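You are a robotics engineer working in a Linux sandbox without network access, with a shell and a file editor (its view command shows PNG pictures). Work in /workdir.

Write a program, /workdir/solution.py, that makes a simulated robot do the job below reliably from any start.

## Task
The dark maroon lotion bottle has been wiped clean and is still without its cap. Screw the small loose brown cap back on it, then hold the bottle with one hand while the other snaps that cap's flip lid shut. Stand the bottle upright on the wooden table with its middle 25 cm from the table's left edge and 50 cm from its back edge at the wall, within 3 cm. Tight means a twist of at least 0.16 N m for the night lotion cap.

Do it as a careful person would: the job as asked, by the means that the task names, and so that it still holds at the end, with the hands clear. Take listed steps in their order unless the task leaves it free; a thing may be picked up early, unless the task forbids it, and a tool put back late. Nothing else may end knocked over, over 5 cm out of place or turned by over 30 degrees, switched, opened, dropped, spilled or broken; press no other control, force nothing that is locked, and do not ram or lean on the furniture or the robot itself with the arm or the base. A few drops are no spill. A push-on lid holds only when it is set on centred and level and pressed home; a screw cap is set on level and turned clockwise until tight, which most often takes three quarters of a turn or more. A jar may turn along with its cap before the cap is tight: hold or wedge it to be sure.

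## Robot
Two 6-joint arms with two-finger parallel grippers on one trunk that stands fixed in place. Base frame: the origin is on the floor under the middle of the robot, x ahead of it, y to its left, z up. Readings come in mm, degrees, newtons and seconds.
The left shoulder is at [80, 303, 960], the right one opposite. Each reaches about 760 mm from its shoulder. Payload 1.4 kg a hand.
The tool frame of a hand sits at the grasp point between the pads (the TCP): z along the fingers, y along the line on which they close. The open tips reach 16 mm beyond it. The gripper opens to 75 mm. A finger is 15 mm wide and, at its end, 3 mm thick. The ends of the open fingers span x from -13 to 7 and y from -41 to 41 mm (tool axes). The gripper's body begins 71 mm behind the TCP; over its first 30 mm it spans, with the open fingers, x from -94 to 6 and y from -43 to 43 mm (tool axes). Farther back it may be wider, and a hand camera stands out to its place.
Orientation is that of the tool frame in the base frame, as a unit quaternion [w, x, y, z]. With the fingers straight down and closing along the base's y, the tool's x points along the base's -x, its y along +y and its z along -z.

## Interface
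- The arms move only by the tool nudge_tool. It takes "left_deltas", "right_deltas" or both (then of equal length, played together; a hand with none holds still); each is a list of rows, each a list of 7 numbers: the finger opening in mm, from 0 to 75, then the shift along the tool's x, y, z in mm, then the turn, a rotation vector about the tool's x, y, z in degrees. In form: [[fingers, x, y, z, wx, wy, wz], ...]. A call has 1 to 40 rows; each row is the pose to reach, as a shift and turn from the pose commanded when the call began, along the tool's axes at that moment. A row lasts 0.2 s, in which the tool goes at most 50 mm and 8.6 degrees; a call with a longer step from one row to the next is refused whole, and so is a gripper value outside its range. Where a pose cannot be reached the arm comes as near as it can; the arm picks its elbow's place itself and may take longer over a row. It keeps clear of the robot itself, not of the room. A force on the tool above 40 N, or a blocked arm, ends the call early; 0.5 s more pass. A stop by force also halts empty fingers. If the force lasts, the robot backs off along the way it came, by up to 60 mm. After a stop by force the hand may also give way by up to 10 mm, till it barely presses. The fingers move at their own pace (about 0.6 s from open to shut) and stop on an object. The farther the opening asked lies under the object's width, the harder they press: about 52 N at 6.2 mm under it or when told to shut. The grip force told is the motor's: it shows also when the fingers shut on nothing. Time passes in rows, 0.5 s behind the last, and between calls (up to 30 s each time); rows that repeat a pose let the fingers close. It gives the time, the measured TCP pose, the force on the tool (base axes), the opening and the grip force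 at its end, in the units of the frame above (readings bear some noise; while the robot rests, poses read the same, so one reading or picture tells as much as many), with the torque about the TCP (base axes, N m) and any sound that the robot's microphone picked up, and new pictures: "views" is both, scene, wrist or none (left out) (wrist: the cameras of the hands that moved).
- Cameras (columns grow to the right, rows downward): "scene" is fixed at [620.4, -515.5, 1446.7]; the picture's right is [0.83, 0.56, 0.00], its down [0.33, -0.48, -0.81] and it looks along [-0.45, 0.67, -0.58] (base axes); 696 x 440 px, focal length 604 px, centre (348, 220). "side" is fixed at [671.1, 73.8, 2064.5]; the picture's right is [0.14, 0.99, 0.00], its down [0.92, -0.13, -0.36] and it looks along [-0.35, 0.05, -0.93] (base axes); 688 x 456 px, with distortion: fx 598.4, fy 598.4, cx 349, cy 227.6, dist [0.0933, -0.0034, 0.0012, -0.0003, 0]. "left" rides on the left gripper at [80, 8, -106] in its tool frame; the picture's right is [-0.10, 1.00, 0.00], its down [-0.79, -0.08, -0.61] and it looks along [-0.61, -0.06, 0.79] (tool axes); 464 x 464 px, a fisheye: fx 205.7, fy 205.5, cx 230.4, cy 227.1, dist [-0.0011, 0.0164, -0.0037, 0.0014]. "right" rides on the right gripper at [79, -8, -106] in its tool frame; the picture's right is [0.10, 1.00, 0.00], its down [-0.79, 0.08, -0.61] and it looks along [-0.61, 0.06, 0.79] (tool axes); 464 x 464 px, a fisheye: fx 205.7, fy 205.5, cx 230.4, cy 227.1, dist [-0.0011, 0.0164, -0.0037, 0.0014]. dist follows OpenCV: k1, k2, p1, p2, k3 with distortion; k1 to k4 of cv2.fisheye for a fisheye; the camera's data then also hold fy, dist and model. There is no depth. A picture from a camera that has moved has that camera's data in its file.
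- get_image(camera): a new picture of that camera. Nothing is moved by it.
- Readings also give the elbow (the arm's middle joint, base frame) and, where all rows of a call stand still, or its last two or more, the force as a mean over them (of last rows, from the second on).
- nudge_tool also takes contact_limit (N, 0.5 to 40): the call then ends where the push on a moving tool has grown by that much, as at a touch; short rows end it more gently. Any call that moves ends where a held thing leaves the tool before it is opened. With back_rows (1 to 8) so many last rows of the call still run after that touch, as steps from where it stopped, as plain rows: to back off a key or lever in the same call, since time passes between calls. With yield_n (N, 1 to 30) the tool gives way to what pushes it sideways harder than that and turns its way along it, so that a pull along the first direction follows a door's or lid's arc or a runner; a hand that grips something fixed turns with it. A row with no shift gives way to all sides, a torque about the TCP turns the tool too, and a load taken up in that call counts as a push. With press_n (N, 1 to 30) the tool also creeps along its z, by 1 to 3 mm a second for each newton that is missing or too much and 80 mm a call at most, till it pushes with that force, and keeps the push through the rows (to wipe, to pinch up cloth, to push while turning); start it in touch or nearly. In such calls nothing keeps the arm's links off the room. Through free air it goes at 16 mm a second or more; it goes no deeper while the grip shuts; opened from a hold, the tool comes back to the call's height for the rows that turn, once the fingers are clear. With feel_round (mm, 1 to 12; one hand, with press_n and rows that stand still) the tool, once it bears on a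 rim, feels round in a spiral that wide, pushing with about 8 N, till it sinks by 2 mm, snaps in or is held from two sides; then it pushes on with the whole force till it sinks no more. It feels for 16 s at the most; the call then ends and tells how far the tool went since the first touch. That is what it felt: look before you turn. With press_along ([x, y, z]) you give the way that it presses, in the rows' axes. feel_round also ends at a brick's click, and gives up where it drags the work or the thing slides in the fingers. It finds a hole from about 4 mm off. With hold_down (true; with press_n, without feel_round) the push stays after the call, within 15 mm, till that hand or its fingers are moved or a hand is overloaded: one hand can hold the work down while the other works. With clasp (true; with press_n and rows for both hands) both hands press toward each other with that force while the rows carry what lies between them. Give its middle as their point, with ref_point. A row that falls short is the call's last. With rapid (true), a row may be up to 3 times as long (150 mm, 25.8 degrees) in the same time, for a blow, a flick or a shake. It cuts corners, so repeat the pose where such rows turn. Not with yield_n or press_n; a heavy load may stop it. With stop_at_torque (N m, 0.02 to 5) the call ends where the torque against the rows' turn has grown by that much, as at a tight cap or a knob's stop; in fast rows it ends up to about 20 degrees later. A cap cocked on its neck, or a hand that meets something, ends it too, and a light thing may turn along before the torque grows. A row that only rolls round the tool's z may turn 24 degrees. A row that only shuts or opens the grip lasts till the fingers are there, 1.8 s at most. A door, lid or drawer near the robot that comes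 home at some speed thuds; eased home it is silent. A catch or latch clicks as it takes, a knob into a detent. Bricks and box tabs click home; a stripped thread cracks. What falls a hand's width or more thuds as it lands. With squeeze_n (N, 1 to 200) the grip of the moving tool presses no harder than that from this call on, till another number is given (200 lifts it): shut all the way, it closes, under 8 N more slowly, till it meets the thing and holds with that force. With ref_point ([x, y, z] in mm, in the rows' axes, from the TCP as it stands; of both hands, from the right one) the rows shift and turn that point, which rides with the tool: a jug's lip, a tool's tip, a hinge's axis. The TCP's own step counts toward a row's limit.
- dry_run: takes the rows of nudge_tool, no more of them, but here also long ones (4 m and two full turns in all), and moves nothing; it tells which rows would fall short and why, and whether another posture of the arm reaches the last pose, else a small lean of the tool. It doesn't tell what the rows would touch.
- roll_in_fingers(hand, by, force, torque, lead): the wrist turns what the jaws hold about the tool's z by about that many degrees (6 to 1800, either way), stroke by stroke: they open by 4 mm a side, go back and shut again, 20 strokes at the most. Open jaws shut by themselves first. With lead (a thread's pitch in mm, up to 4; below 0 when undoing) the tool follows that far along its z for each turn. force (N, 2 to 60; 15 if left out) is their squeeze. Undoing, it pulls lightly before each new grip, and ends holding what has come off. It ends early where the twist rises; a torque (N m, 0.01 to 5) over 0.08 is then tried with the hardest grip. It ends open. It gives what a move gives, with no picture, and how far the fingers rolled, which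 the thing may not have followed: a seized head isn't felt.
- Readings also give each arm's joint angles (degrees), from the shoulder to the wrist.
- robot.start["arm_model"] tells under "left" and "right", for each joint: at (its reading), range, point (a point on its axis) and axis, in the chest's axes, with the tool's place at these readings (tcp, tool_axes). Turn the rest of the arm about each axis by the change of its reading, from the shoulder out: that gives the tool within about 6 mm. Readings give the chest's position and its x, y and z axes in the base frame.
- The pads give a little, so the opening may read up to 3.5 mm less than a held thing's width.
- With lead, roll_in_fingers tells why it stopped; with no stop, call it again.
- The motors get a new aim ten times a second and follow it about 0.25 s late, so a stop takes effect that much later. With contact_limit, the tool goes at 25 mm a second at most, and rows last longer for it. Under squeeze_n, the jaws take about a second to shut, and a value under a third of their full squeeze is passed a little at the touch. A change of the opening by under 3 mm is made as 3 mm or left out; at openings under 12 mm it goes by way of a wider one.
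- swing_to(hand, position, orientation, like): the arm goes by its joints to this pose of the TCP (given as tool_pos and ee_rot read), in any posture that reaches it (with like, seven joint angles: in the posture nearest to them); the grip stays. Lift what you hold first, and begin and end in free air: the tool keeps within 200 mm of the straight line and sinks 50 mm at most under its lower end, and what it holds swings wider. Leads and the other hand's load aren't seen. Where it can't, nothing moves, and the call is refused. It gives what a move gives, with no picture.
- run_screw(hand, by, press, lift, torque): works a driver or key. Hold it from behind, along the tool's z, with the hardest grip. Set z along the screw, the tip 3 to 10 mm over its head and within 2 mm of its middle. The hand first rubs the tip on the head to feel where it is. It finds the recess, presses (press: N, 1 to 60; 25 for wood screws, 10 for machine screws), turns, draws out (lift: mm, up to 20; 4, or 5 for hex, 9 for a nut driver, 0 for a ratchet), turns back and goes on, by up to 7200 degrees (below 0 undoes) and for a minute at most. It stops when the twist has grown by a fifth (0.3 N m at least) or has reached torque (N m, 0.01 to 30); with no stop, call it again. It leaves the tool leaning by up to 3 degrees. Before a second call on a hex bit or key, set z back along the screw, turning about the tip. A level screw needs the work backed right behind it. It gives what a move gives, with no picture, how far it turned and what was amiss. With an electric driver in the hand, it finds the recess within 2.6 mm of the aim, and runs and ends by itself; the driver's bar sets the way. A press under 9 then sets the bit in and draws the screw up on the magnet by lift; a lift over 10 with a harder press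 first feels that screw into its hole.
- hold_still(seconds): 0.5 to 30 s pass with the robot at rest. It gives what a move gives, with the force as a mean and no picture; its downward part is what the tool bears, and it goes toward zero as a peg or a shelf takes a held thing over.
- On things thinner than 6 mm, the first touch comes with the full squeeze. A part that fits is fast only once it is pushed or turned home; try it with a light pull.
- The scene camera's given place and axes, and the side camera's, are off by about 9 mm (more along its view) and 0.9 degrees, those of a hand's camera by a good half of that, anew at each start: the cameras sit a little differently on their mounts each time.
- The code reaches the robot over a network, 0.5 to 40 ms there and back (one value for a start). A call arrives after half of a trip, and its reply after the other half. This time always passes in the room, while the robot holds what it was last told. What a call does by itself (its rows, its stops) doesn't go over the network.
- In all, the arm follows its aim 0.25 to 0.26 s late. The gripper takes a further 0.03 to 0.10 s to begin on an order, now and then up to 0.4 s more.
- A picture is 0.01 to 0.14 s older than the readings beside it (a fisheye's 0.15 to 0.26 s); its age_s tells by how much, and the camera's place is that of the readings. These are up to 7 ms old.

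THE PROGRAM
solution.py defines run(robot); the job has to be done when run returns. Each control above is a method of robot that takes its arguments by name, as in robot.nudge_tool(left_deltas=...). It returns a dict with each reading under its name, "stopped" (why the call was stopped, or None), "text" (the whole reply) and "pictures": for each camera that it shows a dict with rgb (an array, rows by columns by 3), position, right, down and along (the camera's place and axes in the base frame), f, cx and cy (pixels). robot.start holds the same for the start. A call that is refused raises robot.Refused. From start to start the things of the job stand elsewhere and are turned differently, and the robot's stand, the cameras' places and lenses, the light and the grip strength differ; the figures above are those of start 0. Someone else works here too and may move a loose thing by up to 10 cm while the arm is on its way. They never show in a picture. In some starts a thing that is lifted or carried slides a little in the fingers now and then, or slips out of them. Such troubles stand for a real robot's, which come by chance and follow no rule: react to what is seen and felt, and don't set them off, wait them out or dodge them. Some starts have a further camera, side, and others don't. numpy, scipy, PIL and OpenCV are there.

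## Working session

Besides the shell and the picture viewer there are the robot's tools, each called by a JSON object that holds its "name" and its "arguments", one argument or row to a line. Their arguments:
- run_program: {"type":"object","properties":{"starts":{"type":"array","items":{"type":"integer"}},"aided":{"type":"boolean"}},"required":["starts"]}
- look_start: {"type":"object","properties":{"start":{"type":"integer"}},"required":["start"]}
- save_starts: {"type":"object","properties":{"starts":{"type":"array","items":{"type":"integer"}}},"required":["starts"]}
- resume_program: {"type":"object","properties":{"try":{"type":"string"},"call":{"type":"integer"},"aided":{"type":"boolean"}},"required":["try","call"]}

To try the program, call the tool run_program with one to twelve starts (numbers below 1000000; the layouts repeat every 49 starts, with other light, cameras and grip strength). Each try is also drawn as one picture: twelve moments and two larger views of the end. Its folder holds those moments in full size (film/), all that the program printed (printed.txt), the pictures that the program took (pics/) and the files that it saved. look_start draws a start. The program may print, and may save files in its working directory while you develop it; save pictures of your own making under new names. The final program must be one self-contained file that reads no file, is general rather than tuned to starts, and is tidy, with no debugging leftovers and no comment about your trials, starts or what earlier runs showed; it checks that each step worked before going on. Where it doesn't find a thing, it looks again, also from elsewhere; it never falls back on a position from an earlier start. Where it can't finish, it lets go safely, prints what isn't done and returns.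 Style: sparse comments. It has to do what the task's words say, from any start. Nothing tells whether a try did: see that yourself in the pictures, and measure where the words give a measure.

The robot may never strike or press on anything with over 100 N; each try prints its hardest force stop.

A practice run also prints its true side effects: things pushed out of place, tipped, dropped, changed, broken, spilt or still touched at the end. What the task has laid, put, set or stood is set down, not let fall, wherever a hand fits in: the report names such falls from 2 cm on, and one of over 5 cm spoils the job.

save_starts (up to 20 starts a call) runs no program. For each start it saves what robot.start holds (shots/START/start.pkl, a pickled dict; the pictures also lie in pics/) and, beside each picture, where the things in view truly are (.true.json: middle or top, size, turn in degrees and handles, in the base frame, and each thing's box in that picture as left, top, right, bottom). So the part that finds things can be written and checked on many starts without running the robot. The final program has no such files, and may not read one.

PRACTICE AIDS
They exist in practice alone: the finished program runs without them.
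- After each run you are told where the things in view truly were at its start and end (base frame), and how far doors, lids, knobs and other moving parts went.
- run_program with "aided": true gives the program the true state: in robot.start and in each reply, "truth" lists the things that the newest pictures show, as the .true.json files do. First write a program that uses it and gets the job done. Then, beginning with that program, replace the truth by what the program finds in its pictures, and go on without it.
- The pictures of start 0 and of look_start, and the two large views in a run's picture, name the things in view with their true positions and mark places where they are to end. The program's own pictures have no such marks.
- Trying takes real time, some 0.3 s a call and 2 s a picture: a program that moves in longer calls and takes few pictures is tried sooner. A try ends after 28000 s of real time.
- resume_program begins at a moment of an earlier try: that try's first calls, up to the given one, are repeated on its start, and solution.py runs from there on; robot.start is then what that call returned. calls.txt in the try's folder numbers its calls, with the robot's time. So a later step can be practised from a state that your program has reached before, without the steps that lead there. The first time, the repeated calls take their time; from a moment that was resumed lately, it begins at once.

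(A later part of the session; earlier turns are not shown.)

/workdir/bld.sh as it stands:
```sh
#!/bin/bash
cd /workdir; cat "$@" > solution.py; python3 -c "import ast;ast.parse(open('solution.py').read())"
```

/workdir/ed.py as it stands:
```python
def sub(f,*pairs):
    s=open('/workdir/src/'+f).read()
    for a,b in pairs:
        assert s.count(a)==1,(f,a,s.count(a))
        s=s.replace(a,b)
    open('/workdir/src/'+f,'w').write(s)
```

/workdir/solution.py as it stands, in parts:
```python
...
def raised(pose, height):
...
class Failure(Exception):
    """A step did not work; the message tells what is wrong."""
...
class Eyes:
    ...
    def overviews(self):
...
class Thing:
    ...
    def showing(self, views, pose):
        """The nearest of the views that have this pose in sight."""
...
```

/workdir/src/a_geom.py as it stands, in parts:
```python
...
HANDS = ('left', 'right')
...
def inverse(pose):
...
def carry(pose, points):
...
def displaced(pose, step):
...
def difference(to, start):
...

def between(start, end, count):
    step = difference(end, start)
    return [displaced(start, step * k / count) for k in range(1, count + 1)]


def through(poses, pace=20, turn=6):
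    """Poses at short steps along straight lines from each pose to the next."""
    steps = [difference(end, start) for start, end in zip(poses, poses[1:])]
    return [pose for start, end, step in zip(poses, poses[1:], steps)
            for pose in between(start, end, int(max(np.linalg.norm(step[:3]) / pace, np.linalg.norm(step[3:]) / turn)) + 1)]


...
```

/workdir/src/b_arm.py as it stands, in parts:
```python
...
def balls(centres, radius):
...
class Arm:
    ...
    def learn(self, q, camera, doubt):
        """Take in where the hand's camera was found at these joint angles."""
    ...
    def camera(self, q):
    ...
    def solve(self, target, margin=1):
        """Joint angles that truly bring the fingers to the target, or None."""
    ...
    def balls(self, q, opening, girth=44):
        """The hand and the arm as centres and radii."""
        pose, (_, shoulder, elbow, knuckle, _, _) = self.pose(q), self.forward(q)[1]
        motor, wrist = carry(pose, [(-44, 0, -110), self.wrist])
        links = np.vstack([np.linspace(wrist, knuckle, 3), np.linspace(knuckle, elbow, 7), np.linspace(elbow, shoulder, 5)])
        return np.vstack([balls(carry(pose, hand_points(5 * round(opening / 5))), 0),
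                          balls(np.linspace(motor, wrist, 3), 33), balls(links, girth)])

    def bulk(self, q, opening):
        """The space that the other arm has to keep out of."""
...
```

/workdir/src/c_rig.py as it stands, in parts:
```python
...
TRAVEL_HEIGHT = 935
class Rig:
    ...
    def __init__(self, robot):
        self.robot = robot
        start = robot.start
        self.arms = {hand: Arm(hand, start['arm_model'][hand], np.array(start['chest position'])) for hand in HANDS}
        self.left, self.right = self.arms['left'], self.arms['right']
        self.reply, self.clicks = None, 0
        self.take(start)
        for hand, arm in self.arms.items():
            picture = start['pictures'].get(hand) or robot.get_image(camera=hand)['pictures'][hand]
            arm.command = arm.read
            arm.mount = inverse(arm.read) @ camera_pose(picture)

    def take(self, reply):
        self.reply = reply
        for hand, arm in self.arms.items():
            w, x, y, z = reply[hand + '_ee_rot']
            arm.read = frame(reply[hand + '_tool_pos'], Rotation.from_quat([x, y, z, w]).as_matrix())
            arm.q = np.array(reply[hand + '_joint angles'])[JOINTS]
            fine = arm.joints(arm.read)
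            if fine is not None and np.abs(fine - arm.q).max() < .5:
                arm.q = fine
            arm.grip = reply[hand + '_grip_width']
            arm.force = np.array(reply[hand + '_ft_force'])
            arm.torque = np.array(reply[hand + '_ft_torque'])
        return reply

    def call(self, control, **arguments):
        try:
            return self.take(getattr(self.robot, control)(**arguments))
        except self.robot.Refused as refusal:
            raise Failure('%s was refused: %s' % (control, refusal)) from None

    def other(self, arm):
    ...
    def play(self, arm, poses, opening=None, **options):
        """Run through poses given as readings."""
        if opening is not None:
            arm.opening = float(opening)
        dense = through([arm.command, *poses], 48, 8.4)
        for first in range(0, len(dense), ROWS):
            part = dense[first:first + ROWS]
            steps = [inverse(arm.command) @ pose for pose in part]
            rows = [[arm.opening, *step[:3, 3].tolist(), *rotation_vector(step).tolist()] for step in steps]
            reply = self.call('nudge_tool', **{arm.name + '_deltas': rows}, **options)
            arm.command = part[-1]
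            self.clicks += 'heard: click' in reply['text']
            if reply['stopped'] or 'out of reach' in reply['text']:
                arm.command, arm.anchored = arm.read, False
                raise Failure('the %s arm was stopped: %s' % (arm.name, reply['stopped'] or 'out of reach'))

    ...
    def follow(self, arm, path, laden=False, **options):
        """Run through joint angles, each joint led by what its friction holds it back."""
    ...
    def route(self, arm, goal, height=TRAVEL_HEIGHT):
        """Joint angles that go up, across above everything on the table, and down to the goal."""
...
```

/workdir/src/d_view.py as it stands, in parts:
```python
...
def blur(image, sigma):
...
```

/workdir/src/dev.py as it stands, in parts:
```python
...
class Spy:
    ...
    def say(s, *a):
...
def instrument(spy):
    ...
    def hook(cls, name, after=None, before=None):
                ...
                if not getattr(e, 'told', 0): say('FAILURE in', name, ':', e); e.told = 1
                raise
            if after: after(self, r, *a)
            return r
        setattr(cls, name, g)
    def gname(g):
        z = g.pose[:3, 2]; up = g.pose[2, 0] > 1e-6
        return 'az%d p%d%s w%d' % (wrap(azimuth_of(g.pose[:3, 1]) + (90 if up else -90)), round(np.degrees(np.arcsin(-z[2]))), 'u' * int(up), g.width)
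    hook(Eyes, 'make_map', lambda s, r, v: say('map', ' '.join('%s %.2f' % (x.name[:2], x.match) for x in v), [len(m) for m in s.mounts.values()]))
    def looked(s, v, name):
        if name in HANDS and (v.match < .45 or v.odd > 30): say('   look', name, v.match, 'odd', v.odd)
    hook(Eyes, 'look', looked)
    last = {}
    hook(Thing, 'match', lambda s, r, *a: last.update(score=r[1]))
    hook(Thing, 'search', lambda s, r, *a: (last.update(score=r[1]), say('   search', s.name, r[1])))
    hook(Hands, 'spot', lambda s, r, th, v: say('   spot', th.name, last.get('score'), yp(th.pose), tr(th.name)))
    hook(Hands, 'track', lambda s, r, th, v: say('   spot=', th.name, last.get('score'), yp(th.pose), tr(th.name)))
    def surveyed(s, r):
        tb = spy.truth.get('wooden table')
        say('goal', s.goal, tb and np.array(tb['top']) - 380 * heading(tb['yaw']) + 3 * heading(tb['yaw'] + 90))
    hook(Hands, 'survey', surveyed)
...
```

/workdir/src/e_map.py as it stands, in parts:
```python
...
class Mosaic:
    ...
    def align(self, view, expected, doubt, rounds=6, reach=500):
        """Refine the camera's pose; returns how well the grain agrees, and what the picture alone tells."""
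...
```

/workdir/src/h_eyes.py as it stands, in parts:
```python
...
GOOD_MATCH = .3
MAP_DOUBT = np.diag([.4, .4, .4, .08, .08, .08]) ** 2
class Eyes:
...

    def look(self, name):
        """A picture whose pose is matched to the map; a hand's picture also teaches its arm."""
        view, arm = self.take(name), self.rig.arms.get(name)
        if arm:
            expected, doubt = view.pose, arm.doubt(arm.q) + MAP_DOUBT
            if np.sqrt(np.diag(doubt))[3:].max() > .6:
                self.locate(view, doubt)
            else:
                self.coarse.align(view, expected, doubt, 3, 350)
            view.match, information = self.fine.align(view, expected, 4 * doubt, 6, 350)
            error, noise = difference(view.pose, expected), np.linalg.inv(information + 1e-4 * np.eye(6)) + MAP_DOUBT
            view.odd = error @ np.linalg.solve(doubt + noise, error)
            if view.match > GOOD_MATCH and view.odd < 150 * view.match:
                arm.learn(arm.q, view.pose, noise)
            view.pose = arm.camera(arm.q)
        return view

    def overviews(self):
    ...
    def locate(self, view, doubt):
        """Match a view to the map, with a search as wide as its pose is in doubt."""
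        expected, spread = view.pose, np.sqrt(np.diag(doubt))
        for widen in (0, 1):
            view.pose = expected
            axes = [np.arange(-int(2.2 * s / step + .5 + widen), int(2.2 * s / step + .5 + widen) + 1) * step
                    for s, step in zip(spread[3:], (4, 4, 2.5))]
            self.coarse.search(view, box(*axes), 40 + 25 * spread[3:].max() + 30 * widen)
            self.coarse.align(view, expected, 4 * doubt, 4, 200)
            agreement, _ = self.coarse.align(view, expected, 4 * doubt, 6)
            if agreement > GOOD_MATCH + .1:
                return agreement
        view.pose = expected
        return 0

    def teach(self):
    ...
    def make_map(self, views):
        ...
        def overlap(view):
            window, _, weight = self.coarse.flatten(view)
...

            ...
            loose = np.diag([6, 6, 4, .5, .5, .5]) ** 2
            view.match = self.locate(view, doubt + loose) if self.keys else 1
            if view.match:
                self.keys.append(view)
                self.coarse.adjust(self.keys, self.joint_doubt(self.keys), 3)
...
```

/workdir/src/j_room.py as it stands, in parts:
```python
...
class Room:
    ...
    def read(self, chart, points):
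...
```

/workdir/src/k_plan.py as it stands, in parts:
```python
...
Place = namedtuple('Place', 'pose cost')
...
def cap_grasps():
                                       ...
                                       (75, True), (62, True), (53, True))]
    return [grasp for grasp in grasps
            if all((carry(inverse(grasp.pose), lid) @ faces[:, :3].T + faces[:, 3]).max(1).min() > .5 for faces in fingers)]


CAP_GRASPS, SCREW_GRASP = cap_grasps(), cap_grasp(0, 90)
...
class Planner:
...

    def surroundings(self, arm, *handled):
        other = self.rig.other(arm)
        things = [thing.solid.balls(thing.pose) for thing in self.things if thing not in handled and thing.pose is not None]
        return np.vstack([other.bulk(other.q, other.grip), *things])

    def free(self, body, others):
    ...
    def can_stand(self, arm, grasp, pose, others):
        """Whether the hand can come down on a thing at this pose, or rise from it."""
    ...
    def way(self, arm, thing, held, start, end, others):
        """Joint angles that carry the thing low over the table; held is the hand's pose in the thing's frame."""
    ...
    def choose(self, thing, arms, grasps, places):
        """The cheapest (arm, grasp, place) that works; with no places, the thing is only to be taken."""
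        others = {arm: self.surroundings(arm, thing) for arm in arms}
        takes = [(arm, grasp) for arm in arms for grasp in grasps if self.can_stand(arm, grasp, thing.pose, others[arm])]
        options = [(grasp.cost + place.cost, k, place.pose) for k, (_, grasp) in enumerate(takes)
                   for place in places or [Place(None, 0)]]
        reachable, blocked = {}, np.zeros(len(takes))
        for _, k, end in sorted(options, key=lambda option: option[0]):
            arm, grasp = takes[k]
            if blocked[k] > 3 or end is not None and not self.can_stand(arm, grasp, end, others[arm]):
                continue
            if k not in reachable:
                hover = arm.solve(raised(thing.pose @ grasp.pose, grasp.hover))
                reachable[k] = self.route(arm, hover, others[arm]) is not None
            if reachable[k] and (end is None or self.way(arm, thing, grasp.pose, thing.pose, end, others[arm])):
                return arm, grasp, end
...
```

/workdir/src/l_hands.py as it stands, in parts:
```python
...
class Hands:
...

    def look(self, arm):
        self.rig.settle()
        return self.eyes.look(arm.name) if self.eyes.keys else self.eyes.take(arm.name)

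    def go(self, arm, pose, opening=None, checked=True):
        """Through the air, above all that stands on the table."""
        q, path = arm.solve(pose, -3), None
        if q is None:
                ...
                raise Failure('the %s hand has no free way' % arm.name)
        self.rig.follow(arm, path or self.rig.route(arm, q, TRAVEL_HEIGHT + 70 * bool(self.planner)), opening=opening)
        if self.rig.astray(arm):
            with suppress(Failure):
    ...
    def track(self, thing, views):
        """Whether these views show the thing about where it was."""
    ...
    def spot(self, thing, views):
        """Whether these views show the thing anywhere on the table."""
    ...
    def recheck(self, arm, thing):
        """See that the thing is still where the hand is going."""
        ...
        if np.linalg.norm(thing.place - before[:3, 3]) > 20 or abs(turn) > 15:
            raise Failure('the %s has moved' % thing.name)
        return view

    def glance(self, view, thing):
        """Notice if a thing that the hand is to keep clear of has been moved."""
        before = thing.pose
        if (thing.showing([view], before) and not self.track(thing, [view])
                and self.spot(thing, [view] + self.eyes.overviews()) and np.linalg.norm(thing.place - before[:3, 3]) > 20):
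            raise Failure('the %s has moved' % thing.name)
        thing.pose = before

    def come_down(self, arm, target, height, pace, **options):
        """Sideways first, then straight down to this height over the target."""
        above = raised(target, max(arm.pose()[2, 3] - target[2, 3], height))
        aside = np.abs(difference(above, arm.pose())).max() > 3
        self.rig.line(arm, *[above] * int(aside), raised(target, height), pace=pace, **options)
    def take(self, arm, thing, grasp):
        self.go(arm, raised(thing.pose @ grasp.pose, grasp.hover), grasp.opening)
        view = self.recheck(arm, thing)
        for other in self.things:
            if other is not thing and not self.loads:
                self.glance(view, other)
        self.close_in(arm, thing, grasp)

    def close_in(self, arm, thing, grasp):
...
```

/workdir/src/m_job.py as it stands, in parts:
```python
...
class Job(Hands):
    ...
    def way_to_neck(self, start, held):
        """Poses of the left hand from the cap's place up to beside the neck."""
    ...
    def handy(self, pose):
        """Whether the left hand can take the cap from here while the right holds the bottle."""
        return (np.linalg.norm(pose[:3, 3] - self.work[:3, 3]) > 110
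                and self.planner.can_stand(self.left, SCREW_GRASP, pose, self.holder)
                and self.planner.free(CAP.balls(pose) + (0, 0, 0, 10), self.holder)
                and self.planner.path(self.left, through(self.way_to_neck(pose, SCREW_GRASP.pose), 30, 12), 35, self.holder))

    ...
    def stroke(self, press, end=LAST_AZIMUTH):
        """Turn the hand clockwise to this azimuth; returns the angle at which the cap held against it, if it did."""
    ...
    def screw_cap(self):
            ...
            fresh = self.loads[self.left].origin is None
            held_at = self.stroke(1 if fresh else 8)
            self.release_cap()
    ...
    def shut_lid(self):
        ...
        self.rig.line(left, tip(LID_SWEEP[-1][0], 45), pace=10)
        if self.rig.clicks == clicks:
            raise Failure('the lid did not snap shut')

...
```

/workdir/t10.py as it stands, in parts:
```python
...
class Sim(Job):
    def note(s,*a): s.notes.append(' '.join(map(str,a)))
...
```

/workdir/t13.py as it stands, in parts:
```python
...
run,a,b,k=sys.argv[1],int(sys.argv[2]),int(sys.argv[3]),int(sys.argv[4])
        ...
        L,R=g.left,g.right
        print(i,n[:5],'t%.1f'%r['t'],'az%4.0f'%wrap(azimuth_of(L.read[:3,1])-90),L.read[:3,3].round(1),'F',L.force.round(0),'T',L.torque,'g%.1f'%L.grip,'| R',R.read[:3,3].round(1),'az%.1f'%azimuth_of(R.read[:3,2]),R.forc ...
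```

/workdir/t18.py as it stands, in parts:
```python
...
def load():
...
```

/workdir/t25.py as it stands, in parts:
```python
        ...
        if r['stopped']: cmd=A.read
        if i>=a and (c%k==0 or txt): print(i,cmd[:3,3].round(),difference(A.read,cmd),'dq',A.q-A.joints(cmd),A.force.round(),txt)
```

View /workdir/runs/027_start138/film.png

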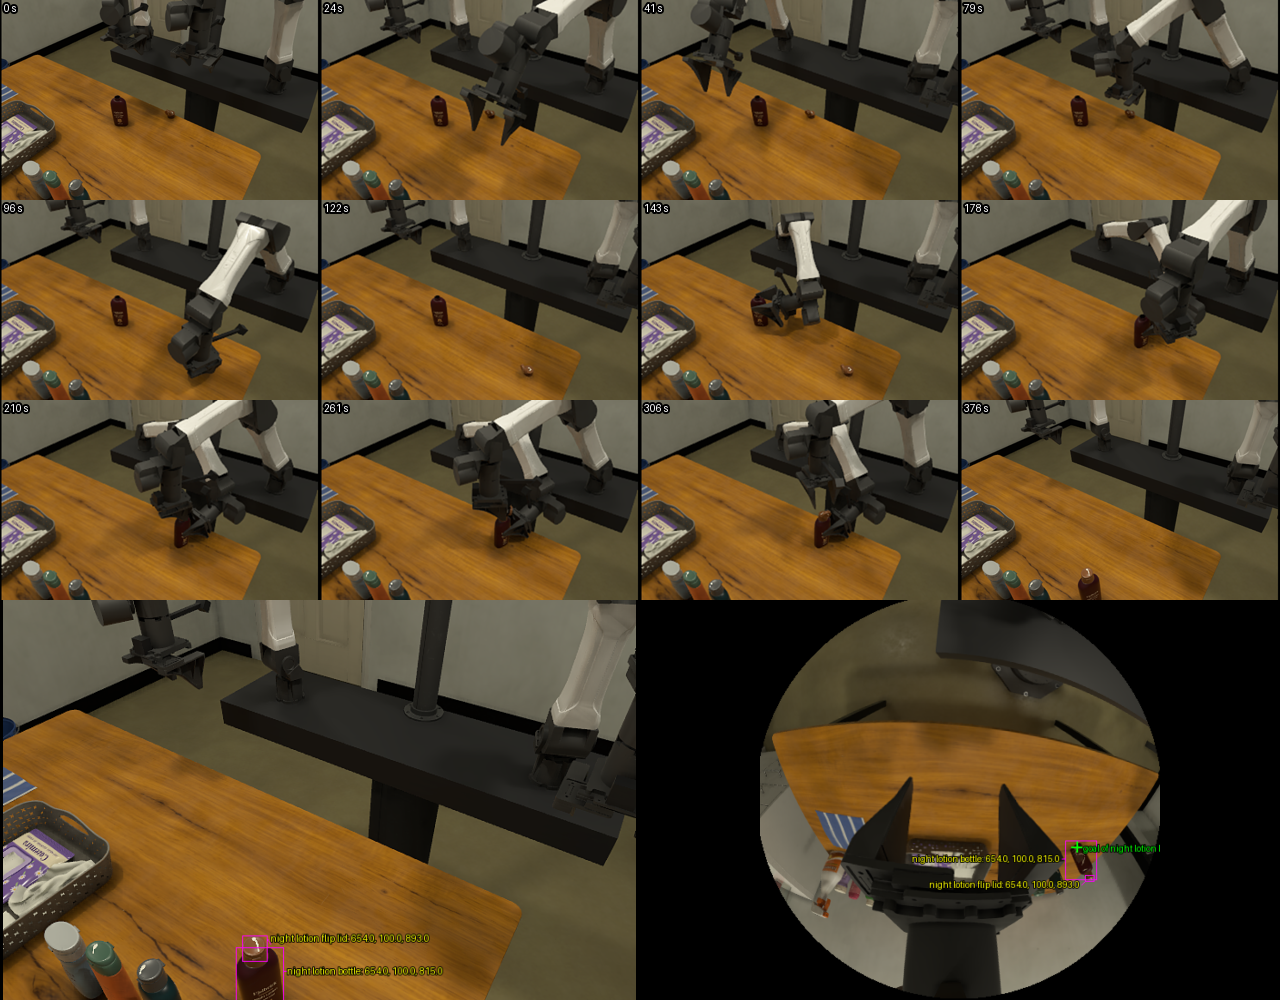

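```bash
cd /workdir && cat src/d_view.py src/e_map.py; cat bld.sh; python3 -m pyflakes --version; python3 -m pycodestyle --version
```

```text
# ---------------------------------------------------------------- pictures

TABLE = 750.


def camera_pose(picture):
    return frame_from_axes(picture['position'], [picture['right'], picture['down'], picture['along']])


def ramp(values, zero, one):
    return np.clip((values - zero) / (one - zero), 0, 1)


def blur(image, sigma):
    return cv2.GaussianBlur(image, (0, 0), sigma)


def sample(image, pixels, outside=0.):
    pixels = np.clip(pixels, -9, 9999).astype(np.float32)
    flat = pixels.reshape(-1, 2)
    padded = np.vstack([flat, np.zeros((-len(flat) % 512 + 512, 2), np.float32)]).reshape(-1, 512, 2)
    values = cv2.remap(image, padded, None, cv2.INTER_LINEAR, borderValue=outside)
    return values.ravel()[:len(flat)].reshape(pixels.shape[:-1])


class View:
    """A picture with its lens, its pose and what its colours tell."""

    def __init__(self, name, picture):
        self.name, self.rgb = name, np.asarray(picture['rgb'])
        self.pose = self.given = camera_pose(picture)
        self.focal = np.array([picture['f'], picture.get('fy') or picture['f']], float)
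        self.centre = np.array([picture['cx'], picture['cy']], float)
        self.fisheye = picture.get('model') == 'fisheye'
        self.dist = np.r_[picture.get('dist', []), np.zeros(5)]
        self.q, self.memo = None, {}
        self.free = np.ones(self.rgb.shape[:2], np.float32)
        if self.fisheye:
            rows, columns = np.indices(self.free.shape)
            self.free[np.hypot(columns - self.centre[0], rows - self.centre[1]) > min(self.free.shape) / 2 - 6] = 0

    @property
    def position(self):
        return self.pose[:3, 3]

    def project(self, points):
        local = (np.asarray(points, float) - self.position) @ self.pose[:3, :3]
        xy, z, k = local[..., :2], local[..., 2:], self.dist
        if self.fisheye:
            r = np.linalg.norm(xy, axis=-1, keepdims=True) + 1e-9
            t = np.arctan2(r, z)
            t2 = np.minimum(t * t, 2)
            xy = xy / r * t * (1 + t2 * (k[0] + t2 * (k[1] + t2 * (k[2] + t2 * k[3]))))
        else:
            xy = xy / np.maximum(z, 1e-3)
            r2 = np.minimum((xy ** 2).sum(-1, keepdims=True), 1.5)
            skew = 2 * (xy @ k[[3, 2]])[..., None]
            xy = xy * (1 + r2 * (k[0] + r2 * (k[1] + r2 * k[4])) + np.clip(skew, -.1, .1)) + r2 * k[[3, 2]]
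        return xy * self.focal + self.centre

    def hide(self, parts):
        """Leave out the pixels that these convex pieces cover."""
        mask = np.zeros(self.free.shape, np.uint8)
        for part in parts:
            if ((part - self.position) @ self.pose[:3, 2]).min() > (-30 if self.fisheye else 50):
                pixels = np.clip(self.project(part), -2000, 3000)
                cv2.fillConvexPoly(mask, cv2.convexHull(np.round(pixels).astype(np.int32)), 1)
        self.free[cv2.dilate(mask, np.ones((3, 3), np.uint8)) > 0] = 0

    def without(self, parts):
        view = copy(self)
        view.free = self.free.copy()
        view.hide(parts)
        return view

    def read_colours(self, usual):
        """Rate each pixel against the wood's colour; returns that colour's hue and saturation."""
        red, green, blue = cv2.split(blur(self.rgb.astype(np.float32), .9))
        chroma = np.maximum(red - blue, 1)
        hue, saturation = (green - blue) / chroma, chroma / (red + 1)
        likely = (hue > .4) & (hue < .66) & (saturation > .55) & (red > 45) & (self.free > 0)
        if likely.sum() > 8000:
            usual = np.median(hue[likely]), np.median(saturation[likely])
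        self.tint = (green - blue - usual[0] * (red - blue)) / np.maximum(chroma, 14)
        self.saturation = saturation / usual[1]
        wood = ((np.abs(self.tint) < .075) & (self.saturation > .62) & (red > 30) & (self.free > 0)).astype(np.uint8)
        wood = cv2.morphologyEx(wood, cv2.MORPH_OPEN, np.ones((3, 3), np.uint8))
        self.wood = cv2.morphologyEx(wood, cv2.MORPH_CLOSE, np.ones((3, 3), np.uint8)).astype(np.float32)
        self.inner_wood = cv2.erode(self.wood, np.ones((5, 5), np.uint8), borderValue=0)
        self.light = self.rgb[..., :2].astype(np.float32).sum(-1)
        self.brightness = (red + green) / np.median(self.light[self.wood > 0] if self.wood.any() else self.light + 1)
        gloss = (blue - (1 - usual[1]) * red) / (red + 25)
        self.contrasts = green, np.maximum(green - blue, 0), np.float32(1000 * np.exp(-3.3 * np.clip(gloss, -.05, 1)))
        self.glare = (ramp(self.saturation, .55, .35) * ramp(self.brightness, .35, .6)).astype(np.float32)
        return usual

    def footprint(self, points):
        """The length on the table that a pixel covers, along the line of sight."""
        ray = points - self.position
        return (ray ** 2).sum(-1) / np.abs(ray[..., 2]) / self.focal[0]


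# ---------------------------------------------------------------- the table's grain as a map

MAP_CORNER, MAP_SIZE = np.array([60., -600.]), np.array([1120., 1400.])
FIXED_CAMERA_ERROR = np.array([9, 9, 9, .8, .8, .8])


def table_grid(pitch):
    x, y = np.meshgrid(*[corner + np.arange(0, size, pitch) for corner, size in zip(MAP_CORNER, MAP_SIZE)])
    return np.stack([x, y, np.full_like(x, TABLE)], -1)


def plane_motion(view, points, slopes):
    """How the map's value under a pixel changes as the camera shifts and turns."""
    ray = points - view.position
    normal = np.column_stack([slopes, -(slopes * ray[:, :2]).sum(1) / ray[:, 2]])
    return np.hstack([normal, np.cross(ray, normal) * RAD])


class Mosaic:
    """The grain seen from above, blended from many pictures, for finding where a camera truly was."""

    def __init__(self, pitch):
        self.pitch, self.grid = pitch, table_grid(pitch)
        self.value = self.weight = self.slopes = None

    def flatten(self, view, reach=500):
        """The view's grain on the table's plane: the window of the map, the grain and its weight."""
        middle = view.position + unit(view.pose[:3, 2]) * (100 if view.fisheye else 500)
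        reach = reach if view.fisheye else 2000
        low, high = np.maximum((middle[:2] - MAP_CORNER + [[-reach], [reach]]) / self.pitch, 8 * np.array([[0], [1]]))
        window = np.s_[int(low[1]):int(high[1]), int(low[0]):int(high[0])]
        points = self.grid[window]
        pixels, footprint = view.project(points), view.footprint(points) / self.pitch
        if not hasattr(view, 'log_light'):
            view.log_light = np.log(view.light + 10)
            view.soft_light = blur(view.log_light, 1.6)
        soft = np.clip(2 - 3 * footprint, 0, 1).astype(np.float32)
        light = sample(view.log_light, pixels) * (1 - soft) + sample(view.soft_light, pixels) * soft
        mask = ((sample(view.inner_wood, pixels) > .99) & (footprint < 3.5)).astype(np.float32)
        cover = blur(mask, 5) + 1e-4
        grain = blur(light * mask, 1) / (blur(mask, 1) + 1e-4) - blur(light * mask, 5) / cover
        grain = np.clip(grain, -.15, .15) * mask
        grain = np.clip(grain / np.sqrt(blur(grain ** 2, 5) / cover + .008 ** 2), -2.5, 2.5)
        return window, grain, (mask * cover / (1 + (footprint / 1.3) ** 3)).astype(np.float32)

    def build(self, views):
        layers = [self.flatten(view) for view in views]
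        total, self.weight = np.zeros((2, *self.grid.shape[:2]), np.float32)
        for window, grain, weight in layers:
            total[window] += grain * weight
            self.weight[window] += weight
        self.value = total / (self.weight + 1e-6)
        self.slopes = np.stack(np.gradient(self.value, self.pitch)[::-1], -1)
        self.slopes *= cv2.erode((self.weight > 0).astype(np.uint8), np.ones((3, 3), np.uint8))[..., None]
        return layers

    def search(self, view, turns, span):
        """Try these turns of the camera, each with all shifts within the span, and keep the best match."""
        start, best, steps = view.pose, (0, view.pose), int(span / self.pitch)
        for turn in turns:
            view.pose = displaced(start, np.r_[0, 0, 0, turn])
            window, grain, weight = self.flatten(view, 300)
            trust = np.minimum(self.weight[window] * 3, 1)
            shape = [fft.next_fast_len(n + steps, True) for n in grain.shape]
            match, overlap = [
                np.roll(fft.irfft2(np.conj(fft.rfft2(a, shape)) * fft.rfft2(b, shape), shape),
                        (steps, steps), (0, 1))[:2 * steps + 1, :2 * steps + 1]
                for a, b in ((grain * weight, self.value[window] * trust), (weight, trust))]
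            score = match / np.sqrt(np.maximum(overlap, 0) + 200)
            row, column = np.unravel_index(score.argmax(), score.shape)
            if score.max() > best[0]:
                best = score.max(), shifted(view.pose, np.array([column - steps, row - steps, 0]) * self.pitch)
        view.pose = best[1]

    def align(self, view, expected, doubt, rounds=6, reach=500):
        """Refine the camera's pose; returns how well the grain agrees, and what the picture alone tells."""
        agreement, information = 0, np.zeros((6, 6))
        for _ in range(rounds):
            window, grain, weight = self.flatten(view, reach)
            weight = weight * np.minimum(self.weight[window] * 3, 1)
            used = weight > .02
            if used.sum() < 300:
                return 0, information
            seen, known, weight = grain[used], self.value[window][used], weight[used]
            agreement = (weight * seen) @ known / np.sqrt((weight @ seen ** 2) * (weight @ known ** 2))
            motion = plane_motion(view, self.grid[window][used], self.slopes[window][used])
            weighted = motion.T * (weight / (1 + (seen - known) ** 2 / 2) / 30)
            information, prior = weighted @ motion, np.linalg.inv(doubt)
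            pull = 1.7 * weighted @ (seen - known) - prior @ difference(view.pose, expected)
            step = np.linalg.solve(information + prior, pull)
            view.pose = displaced(view.pose, step)
            if np.abs(step * [1, 1, 1, 5, 5, 5]).max() < .08:
                break
        return agreement, information

    def adjust(self, views, doubt, rounds):
        """Move all cameras at once till their pictures agree; doubt is the covariance of their given poses."""
        prior = np.linalg.inv(doubt)
        for _ in range(rounds):
            layers = self.build(views)
            used = self.weight > .05
            used[::2, 1::2] = used[1::2, ::2] = False
            index = np.cumsum(used).reshape(used.shape) - 1
            shared, total = np.zeros((used.sum(), len(views), 6), np.float32), np.full(used.sum(), 1e-6)
            misfit, own, pull = np.zeros(used.sum()), [], []
            for k, (view, (window, grain, weight)) in enumerate(zip(views, layers)):
                here = used[window] & (weight > 0)
                rows, error = index[window][here], (grain - self.value[window])[here]
                motion = plane_motion(view, self.grid[window][here], self.slopes[window][here])
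                weight = weight[here] / (1 + error ** 2 / 2) / 15
                shared[rows, k] = weighted = motion * weight[:, None]
                total[rows] += weight
                misfit[rows] += weight * error
                own.append(weighted.T @ motion)
                pull.append(weighted.T @ error)
            shared = shared.reshape(len(total), -1).astype(float)
            information = linalg.block_diag(*own) - (shared.T / total) @ shared
            pull = np.concatenate(pull) - shared.T @ (misfit / total)
            errors = np.concatenate([difference(view.pose, view.given) for view in views])
            steps = np.linalg.solve(information + prior, 1.5 * pull - prior @ errors)
            for view, step in zip(views, steps.reshape(-1, 6)):
                view.pose = displaced(view.pose, step)
        self.build(views)
#!/bin/bash
cd /workdir; cat "$@" > solution.py; python3 -c "import ast;ast.parse(open('solution.py').read())"
python3.13: No module named pyflakes
python3.13: No module named pycodestyle
```

```bash
cd /workdir && export OMP_NUM_THREADS=1 OPENBLAS_NUM_THREADS=1 && grep -h "heard" runs/02[2-7]*/log.txt | sed 's/.*| //' | sort | uniq -c; grep -c "heard: click" runs/02[4-7]*/log.txt | cut -d: -f2 | sort | uniq -c; python3 - <<'E'
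from ed import sub
sub('l_hands.py',('''    def go(self, arm, pose, opening=None, checked=True):
        """Through the air, above all that stands on the table."""
''','''    def go(self, arm, pose, opening=None, checked=True, wary=False):
        """Through the air, above all that stands on the table; if wary, with a look before coming down."""
'''),('''        self.rig.follow(arm, path or self.rig.route(arm, q, TRAVEL_HEIGHT + 70 * bool(self.planner)), opening=opening)
''','''        path = path or self.rig.route(arm, q, TRAVEL_HEIGHT + 70 * bool(self.planner))
        if wary and len(path) > 1:
            self.rig.follow(arm, path[:-1], opening=opening)
            self.glance(arm)
            path = path[-1:]
        self.rig.follow(arm, path, opening=opening)
'''),('''            raise Failure('the %s has moved' % thing.name)
        return view

    def glance(self, view, thing):
        """Notice if a thing that the hand is to keep clear of has been moved."""
        before = thing.pose
        if (thing.showing([view], before) and not self.track(thing, [view])
                and self.spot(thing, [view] + self.eyes.overviews()) and np.linalg.norm(thing.place - before[:3, 3]) > 20):
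            raise Failure('the %s has moved' % thing.name)
        thing.pose = before
''','''            raise Failure('the %s has moved' % thing.name)

    def glance(self, arm):
        """Notice if a thing that no hand holds now stands elsewhere."""
        views = [self.look(arm)] + self.eyes.overviews()
        for thing in self.things:
            before = thing.pose
            if any(load.thing is thing for load in self.loads.values()) or not thing.showing(views, before):
                continue
            if not self.track(thing, views):
                self.spot(thing, views)
            if np.linalg.norm(thing.place - before[:3, 3]) > 20:
                raise Failure('the %s has moved' % thing.name)
            thing.pose = before
'''),('''        self.go(arm, raised(thing.pose @ grasp.pose, grasp.hover), grasp.opening)
        view = self.recheck(arm, thing)
        for other in self.things:
            if other is not thing and not self.loads:
                self.glance(view, other)
        self.close_in(arm, thing, grasp)
''','''        self.go(arm, raised(thing.pose @ grasp.pose, grasp.hover), grasp.opening, wary=True)
        self.recheck(arm, thing)
        self.close_in(arm, thing, grasp)
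'''))
sub('k_plan.py',('''grasp.hover))
                reachable''','''grasp.hover), -3)
                reachable'''))
sub('c_rig.py',('''            self.clicks += 'heard: click' in reply['text']
''',''),('''            return self.take(getattr(self.robot, control)(**arguments))
        except self.robot.Refused as refusal:
            raise Failure('%s was refused: %s' % (control, refusal)) from None
''','''            reply = getattr(self.robot, control)(**arguments)
        except self.robot.Refused as refusal:
            raise Failure('%s was refused: %s' % (control, refusal)) from None
        self.clicks += 'heard: click' in reply['text']
        self.note(reply)
        return reply
'''),('''        self.reply, self.clicks = None, 0
        self.take(start)
''','''        self.clicks = 0
        self.note(start)
'''),('''    def take(self, reply):
        self.reply = reply
''','''    def note(self, reply):
'''),('''_ft_torque'])
        return reply
''','''_ft_torque'])
'''))
sub('m_job.py',('''        if self.rig.clicks == clicks:
''','''        if not self.rig.clicks:
'''),('''self.stroke(1 if fresh else 8)''','''self.stroke(1 if fresh and self.turn < 500 else 8)'''))
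sub('e_map.py',('''        if not hasattr(view, 'log_light'):
            view.log_light = np.log(view.light + 10)
            view.soft_light = blur(view.log_light, 1.6)
''',''))
sub('d_view.py',('''        self.light = self.rgb[..., :2].astype(np.float32).sum(-1)
        self.brightness = (red + green) / np.median(self.light[self.wood > 0] if self.wood.any() else self.light + 1)
''','''        light = self.rgb[..., :2].astype(np.float32).sum(-1)
        self.brightness = (red + green) / np.median(light[self.wood > 0] if self.wood.any() else light + 1)
        self.log_light = np.log(light + 10)
        self.soft_light = blur(self.log_light, 1.6)
'''))
E
grep -n "\.light\b\|\.reply\|g\.take\|\.force\b" src/*.py *.py | grep -v solution.py | cut -c1-120 | head -20; awk 'length>120{print FILENAME": "FNR": "length}' src/[a-z]_*.py
```

```text
     43 heard: click
      1 0
     37 1
src/b_arm.py:77:        self.mount = self.command = self.read = self.q = self.grip = self.force = self.torque = None
src/c_rig.py:33:            arm.force = np.array(reply[hand + '_ft_force'])
src/dev.py:78:    hook(Job, 'seat_cap', lambda s, r: say('seated', s.cap_height(), 'F', s.left.force, yp(s.cap_pose())))
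lib.py:24:            if 'left_tool_pos' in r: g.take(r)
p3.py:7:        q=arm.solve(hand_pose(*a)); g.travel(arm,q); g.take(spy.hold_still(seconds=.5)); say(arm.name,q,arm.q-q,
p3.py:10:        q=go(arm,[280,s*400,975],0,90); g.swing(arm,q); say(arm.q-q); g.take(spy.hold_still(seconds=.5)); pic(a
ph.py:8:        r=g.take(spy.get_image(camera=arm.name)) if False else spy.get_image(camera=arm.name)
ph.py:19:        say(tag,'t',g.reply['t'],'p',arm.pose()[:3,3],'lag',difference(arm.read,arm.command),'g',arm.grip,'F',a
t1.py:5:    if 'left_tool_pos' in r: g.take(r)
t11.py:4:    if 'left_tool_pos' in r: g.take(r)
t11.py:14:        g.take(r);a,b=L.balls(L.q,L.grip),R.balls(R.q,R.grip)
t12.py:4:t=Tape('019_start6');g=Rig(t);g.take(r);L,R=g.left,g.right
t13.py:5:    if 'left_tool_pos' in r: g.take(r)
t13.py:8:        print(i,n[:5],'t%.1f'%r['t'],'az%4.0f'%wrap(azimuth_of(L.read[:3,1])-90),L.read[:3,3].round(1),'F',L.fo
t14.py:9:        if 'left_tool_pos' in r: g.take(r)
t14.py:18:                print(run[4:],h[0],'dq',(a.q-a.joints(cmd[h]))[1:4],'lever',lever[1:4],'dx',(a.read-cmd[h])[:3
t19.py:10:        if 'left_tool_pos' in r: g.take(r)
t19.py:20:            t.n=prev;g.take(t.C[prev-1][2]);v=e.take('left');v.free=v.unmasked;A=g.left
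t25.py:4:    if 'left_tool_pos' in r: g.take(r)
t25.py:10:        if i>=a and (c%k==0 or txt): print(i,cmd[:3,3].round(),difference(A.read,cmd),'dq',A.q-A.joints(cmd),A
src/a_geom.py: 104: 124
src/b_arm.py: 187: 124
src/k_plan.py: 26: 124
src/k_plan.py: 60: 124
src/k_plan.py: 119: 121
src/m_job.py: 53: 125
```

```bash
cd /workdir && export OMP_NUM_THREADS=1 OPENBLAS_NUM_THREADS=1 && python3 - <<'E'
from ed import sub
sub('h_eyes.py',('''        view, arm = self.take(name), self.rig.arms.get(name)
        if arm:
            expected, doubt = view.pose, arm.doubt(arm.q) + MAP_DOUBT
            if np.sqrt(np.diag(doubt))[3:].max() > .6:
                self.locate(view, doubt)
            else:
                self.coarse.align(view, expected, doubt, 3, 350)
            view.match, information = self.fine.align(view, expected, 4 * doubt, 6, 350)
            error, noise = difference(view.pose, expected), np.linalg.inv(information + 1e-4 * np.eye(6)) + MAP_DOUBT
            view.odd = error @ np.linalg.solve(doubt + noise, error)
            if view.match > GOOD_MATCH and view.odd < 150 * view.match:
                arm.learn(arm.q, view.pose, noise)
            view.pose = arm.camera(arm.q)
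        return view
''','''        view = self.take(arm.name)
        expected, doubt = view.pose, arm.doubt(arm.q) + MAP_DOUBT
        if np.sqrt(np.diag(doubt))[3:].max() > .6:
            self.locate(view, doubt)
        else:
            self.coarse.align(view, expected, doubt, 3, 350)
        agreement, information = self.fine.align(view, expected, 4 * doubt, 6, 350)
        error, noise = difference(view.pose, expected), np.linalg.inv(information + 1e-4 * np.eye(6)) + MAP_DOUBT
        if agreement > GOOD_MATCH and error @ np.linalg.solve(doubt + noise, error) < 150 * agreement:
            arm.learn(arm.q, view.pose, noise)
        view.pose = arm.camera(arm.q)
        return view
'''),('''    def look(self, name):
        """A picture whose pose is matched to the map; a hand's picture also teaches its arm."""
''','''    def look(self, arm):
        """A picture from the hand; matching it to the map teaches the arm where it truly is."""
'''),('''            if agreement > GOOD_MATCH + .1:
                return agreement
        view.pose = expected
        return 0
''','''            if agreement > GOOD_MATCH + .1:
                return True
        view.pose = expected
        return False
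'''),('''            view.match = self.locate(view, doubt + loose) if self.keys else 1
            if view.match:
''','''            if not self.keys or self.locate(view, doubt + loose):
'''))
sub('l_hands.py',('self.eyes.look(arm.name) if','self.eyes.look(arm) if'))
sub('b_arm.py',('self.grip = self.force = self.torque','self.grip = self.torque'),
('''        links = np.vstack([np.linspace(wrist, knuckle, 3), np.linspace(knuckle, elbow, 7), np.linspace(elbow, shoulder, 5)])
''','''        links = np.vstack([np.linspace(*link) for link in ((wrist, knuckle, 3), (knuckle, elbow, 7), (elbow, shoulder, 5))])
'''.replace('''        links = np.vstack([np.linspace(*link) for link in ((wrist, knuckle, 3), (knuckle, elbow, 7), (elbow, shoulder, 5))])
''','''        links = np.vstack([np.linspace(wrist, knuckle, 3), np.linspace(knuckle, elbow, 7),
                           np.linspace(elbow, shoulder, 5)])
''')))
sub('c_rig.py',("""            arm.force = np.array(reply[hand + '_ft_force'])
""",''))
sub('a_geom.py',('''    steps = [difference(end, start) for start, end in zip(poses, poses[1:])]
    return [pose for start, end, step in zip(poses, poses[1:], steps)
            for pose in between(start, end, int(max(np.linalg.norm(step[:3]) / pace, np.linalg.norm(step[3:]) / turn)) + 1)]
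''','''    dense = []
    for start, end in zip(poses, poses[1:]):
        step = difference(end, start)
        count = int(max(np.linalg.norm(step[:3]) / pace, np.linalg.norm(step[3:]) / turn)) + 1
        dense += [displaced(start, step * k / count) for k in range(1, count + 1)]
    return dense
'''),('''def between(start, end, count):
    step = difference(end, start)
    return [displaced(start, step * k / count) for k in range(1, count + 1)]


''',''))
sub('k_plan.py',('''    return [grasp for grasp in grasps
            if all((carry(inverse(grasp.pose), lid) @ faces[:, :3].T + faces[:, 3]).max(1).min() > .5 for faces in fingers)]
''','''
    def gap(grasp):
        return min((carry(inverse(grasp.pose), lid) @ faces[:, :3].T + faces[:, 3]).max(1).min() for faces in fingers)

    return [grasp for grasp in grasps if gap(grasp) > .5]
'''),('''        things = [thing.solid.balls(thing.pose) for thing in self.things if thing not in handled and thing.pose is not None]
        return np.vstack([other.bulk(other.q, other.grip), *things])
''','''        things = [thing for thing in self.things if thing is not handled and thing.pose is not None]
        return np.vstack([other.bulk(other.q, other.grip), *[thing.solid.balls(thing.pose) for thing in things]])
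'''),('def surroundings(self, arm, *handled):','def surroundings(self, arm, handled=None):'),
('''        takes = [(arm, grasp) for arm in arms for grasp in grasps if self.can_stand(arm, grasp, thing.pose, others[arm])]
''','''        takes = [(arm, grasp) for arm in arms for grasp in grasps
                 if self.can_stand(arm, grasp, thing.pose, others[arm])]
'''),('''        """The cheapest (arm, grasp, place) that works; with no places, the thing is only to be taken."""''','''        """The cheapest (arm, grasp, end pose) that works."""'''),
('''        options = [(grasp.cost + place.cost, k, place.pose) for k, (_, grasp) in enumerate(takes)
                   for place in places or [Place(None, 0)]]
''','''        options = [(grasp.cost + place.cost, k, place.pose) for k, (_, grasp) in enumerate(takes) for place in places]
'''),('blocked[k] > 3 or end is not None and not self.can_stand','blocked[k] > 3 or not self.can_stand'),
('reachable[k] and (end is None or self.way(arm, thing, grasp.pose, thing.pose, end, others[arm])):','reachable[k] and self.way(arm, thing, grasp.pose, thing.pose, end, others[arm]):'))
sub('m_job.py',('''        return (np.linalg.norm(pose[:3, 3] - self.work[:3, 3]) > 110
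''','''        way = through(self.way_to_neck(pose, SCREW_GRASP.pose), 30, 12)
        return (np.linalg.norm(pose[:3, 3] - self.work[:3, 3]) > 110
'''),('self.planner.path(self.left, through(self.way_to_neck(pose, SCREW_GRASP.pose), 30, 12), 35, self.holder))','self.planner.path(self.left, way, 35, self.holder))'))
sub('dev.py',("""    hook(Eyes, 'make_map', lambda s, r, v: say('map', ' '.join('%s %.2f' % (x.name[:2], x.match) for x in v), [len(m) for m in s.mounts.values()]))
    def looked(s, v, name):
        if name in HANDS and (v.match < .45 or v.odd > 30): say('   look', name, v.match, 'odd', v.odd)
    hook(Eyes, 'look', looked)
""","""    hook(Mosaic, 'align', lambda s, r, v, *a: setattr(v, 'match', r[0]))
    hook(Eyes, 'make_map', lambda s, r, v: say('map', ' '.join('%s %.2f' % (x.name[:2], getattr(x, 'match', 1)) for x in v), [len(m) for m in s.mounts.values()]))
    ns = []
    def looked(s, v, arm):
        if v.match < .45 or len(arm.samples) == ns[-1]: say('   look', arm.name, v.match, 'learnt', len(arm.samples) - ns[-1])
    hook(Eyes, 'look', looked, lambda s, arm: ns.append(len(arm.samples)))
"""),(" 'F', s.left.force,",""))
E
sed -i 's/g\.take(/g.note(/g' lib.py t13.py t25.py; sed -i "s/,'F',L.force.round(0)//; s/,R.force.round(0)//" t13.py; sed -i 's/,A.force.round()//' t25.py; grep -n "between(" src/*.py; awk 'length>120{print FILENAME": "FNR": "length}' src/[a-z]_*.py; ./dv.sh p6.py
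cat > lint.py <<'E'
import ast,re,glob,collections
src=''.join(open(f).read() for f in sorted(glob.glob('/workdir/src/[a-z]_*.py')))
t=ast.parse(src);defs=set()
for n in ast.walk(t):
    if isinstance(n,(ast.FunctionDef,ast.ClassDef)): defs.add(n.name)
    if isinstance(n,ast.Name) and isinstance(n.ctx,ast.Store): defs.add(n.id)
    if isinstance(n,ast.Attribute) and isinstance(n.ctx,ast.Store): defs.add(n.attr)
    if isinstance(n,ast.alias): defs.add(n.asname or n.name)
    if isinstance(n,ast.arg): defs.add(n.arg)
uses={n.id for n in ast.walk(t) if isinstance(n,ast.Name) and isinstance(n.ctx,ast.Load)}|{n.attr for n in ast.walk(t) if isinstance(n,ast.Attribute) and isinstance(n.ctx,ast.Load)}
print('unused',sorted(defs-uses))
import builtins
print('undefined',sorted({n.id for n in ast.walk(t) if isinstance(n,ast.Name)}-defs-set(dir(builtins))))
for f in ast.walk(t):
    if isinstance(f,ast.FunctionDef):
        st={n.id for n in ast.walk(f) if isinstance(n,ast.Name) and isinstance(n.ctx,ast.Store)}|{a.arg for a in f.args.args}
        ld={n.id for n in ast.walk(f) if isinstance(n,ast.Name) and isinstance(n.ctx,ast.Load)}
        if st-ld-{'_'}: print(f.name,st-ld-{'_'})
print(src.count('\n'),'lines')
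E
python3 lint.py
```

```text
unused ['_']
undefined ['refusal', 'trouble']
astray {'self'}
route {'self'}
track {'self'}
1834 lines
```

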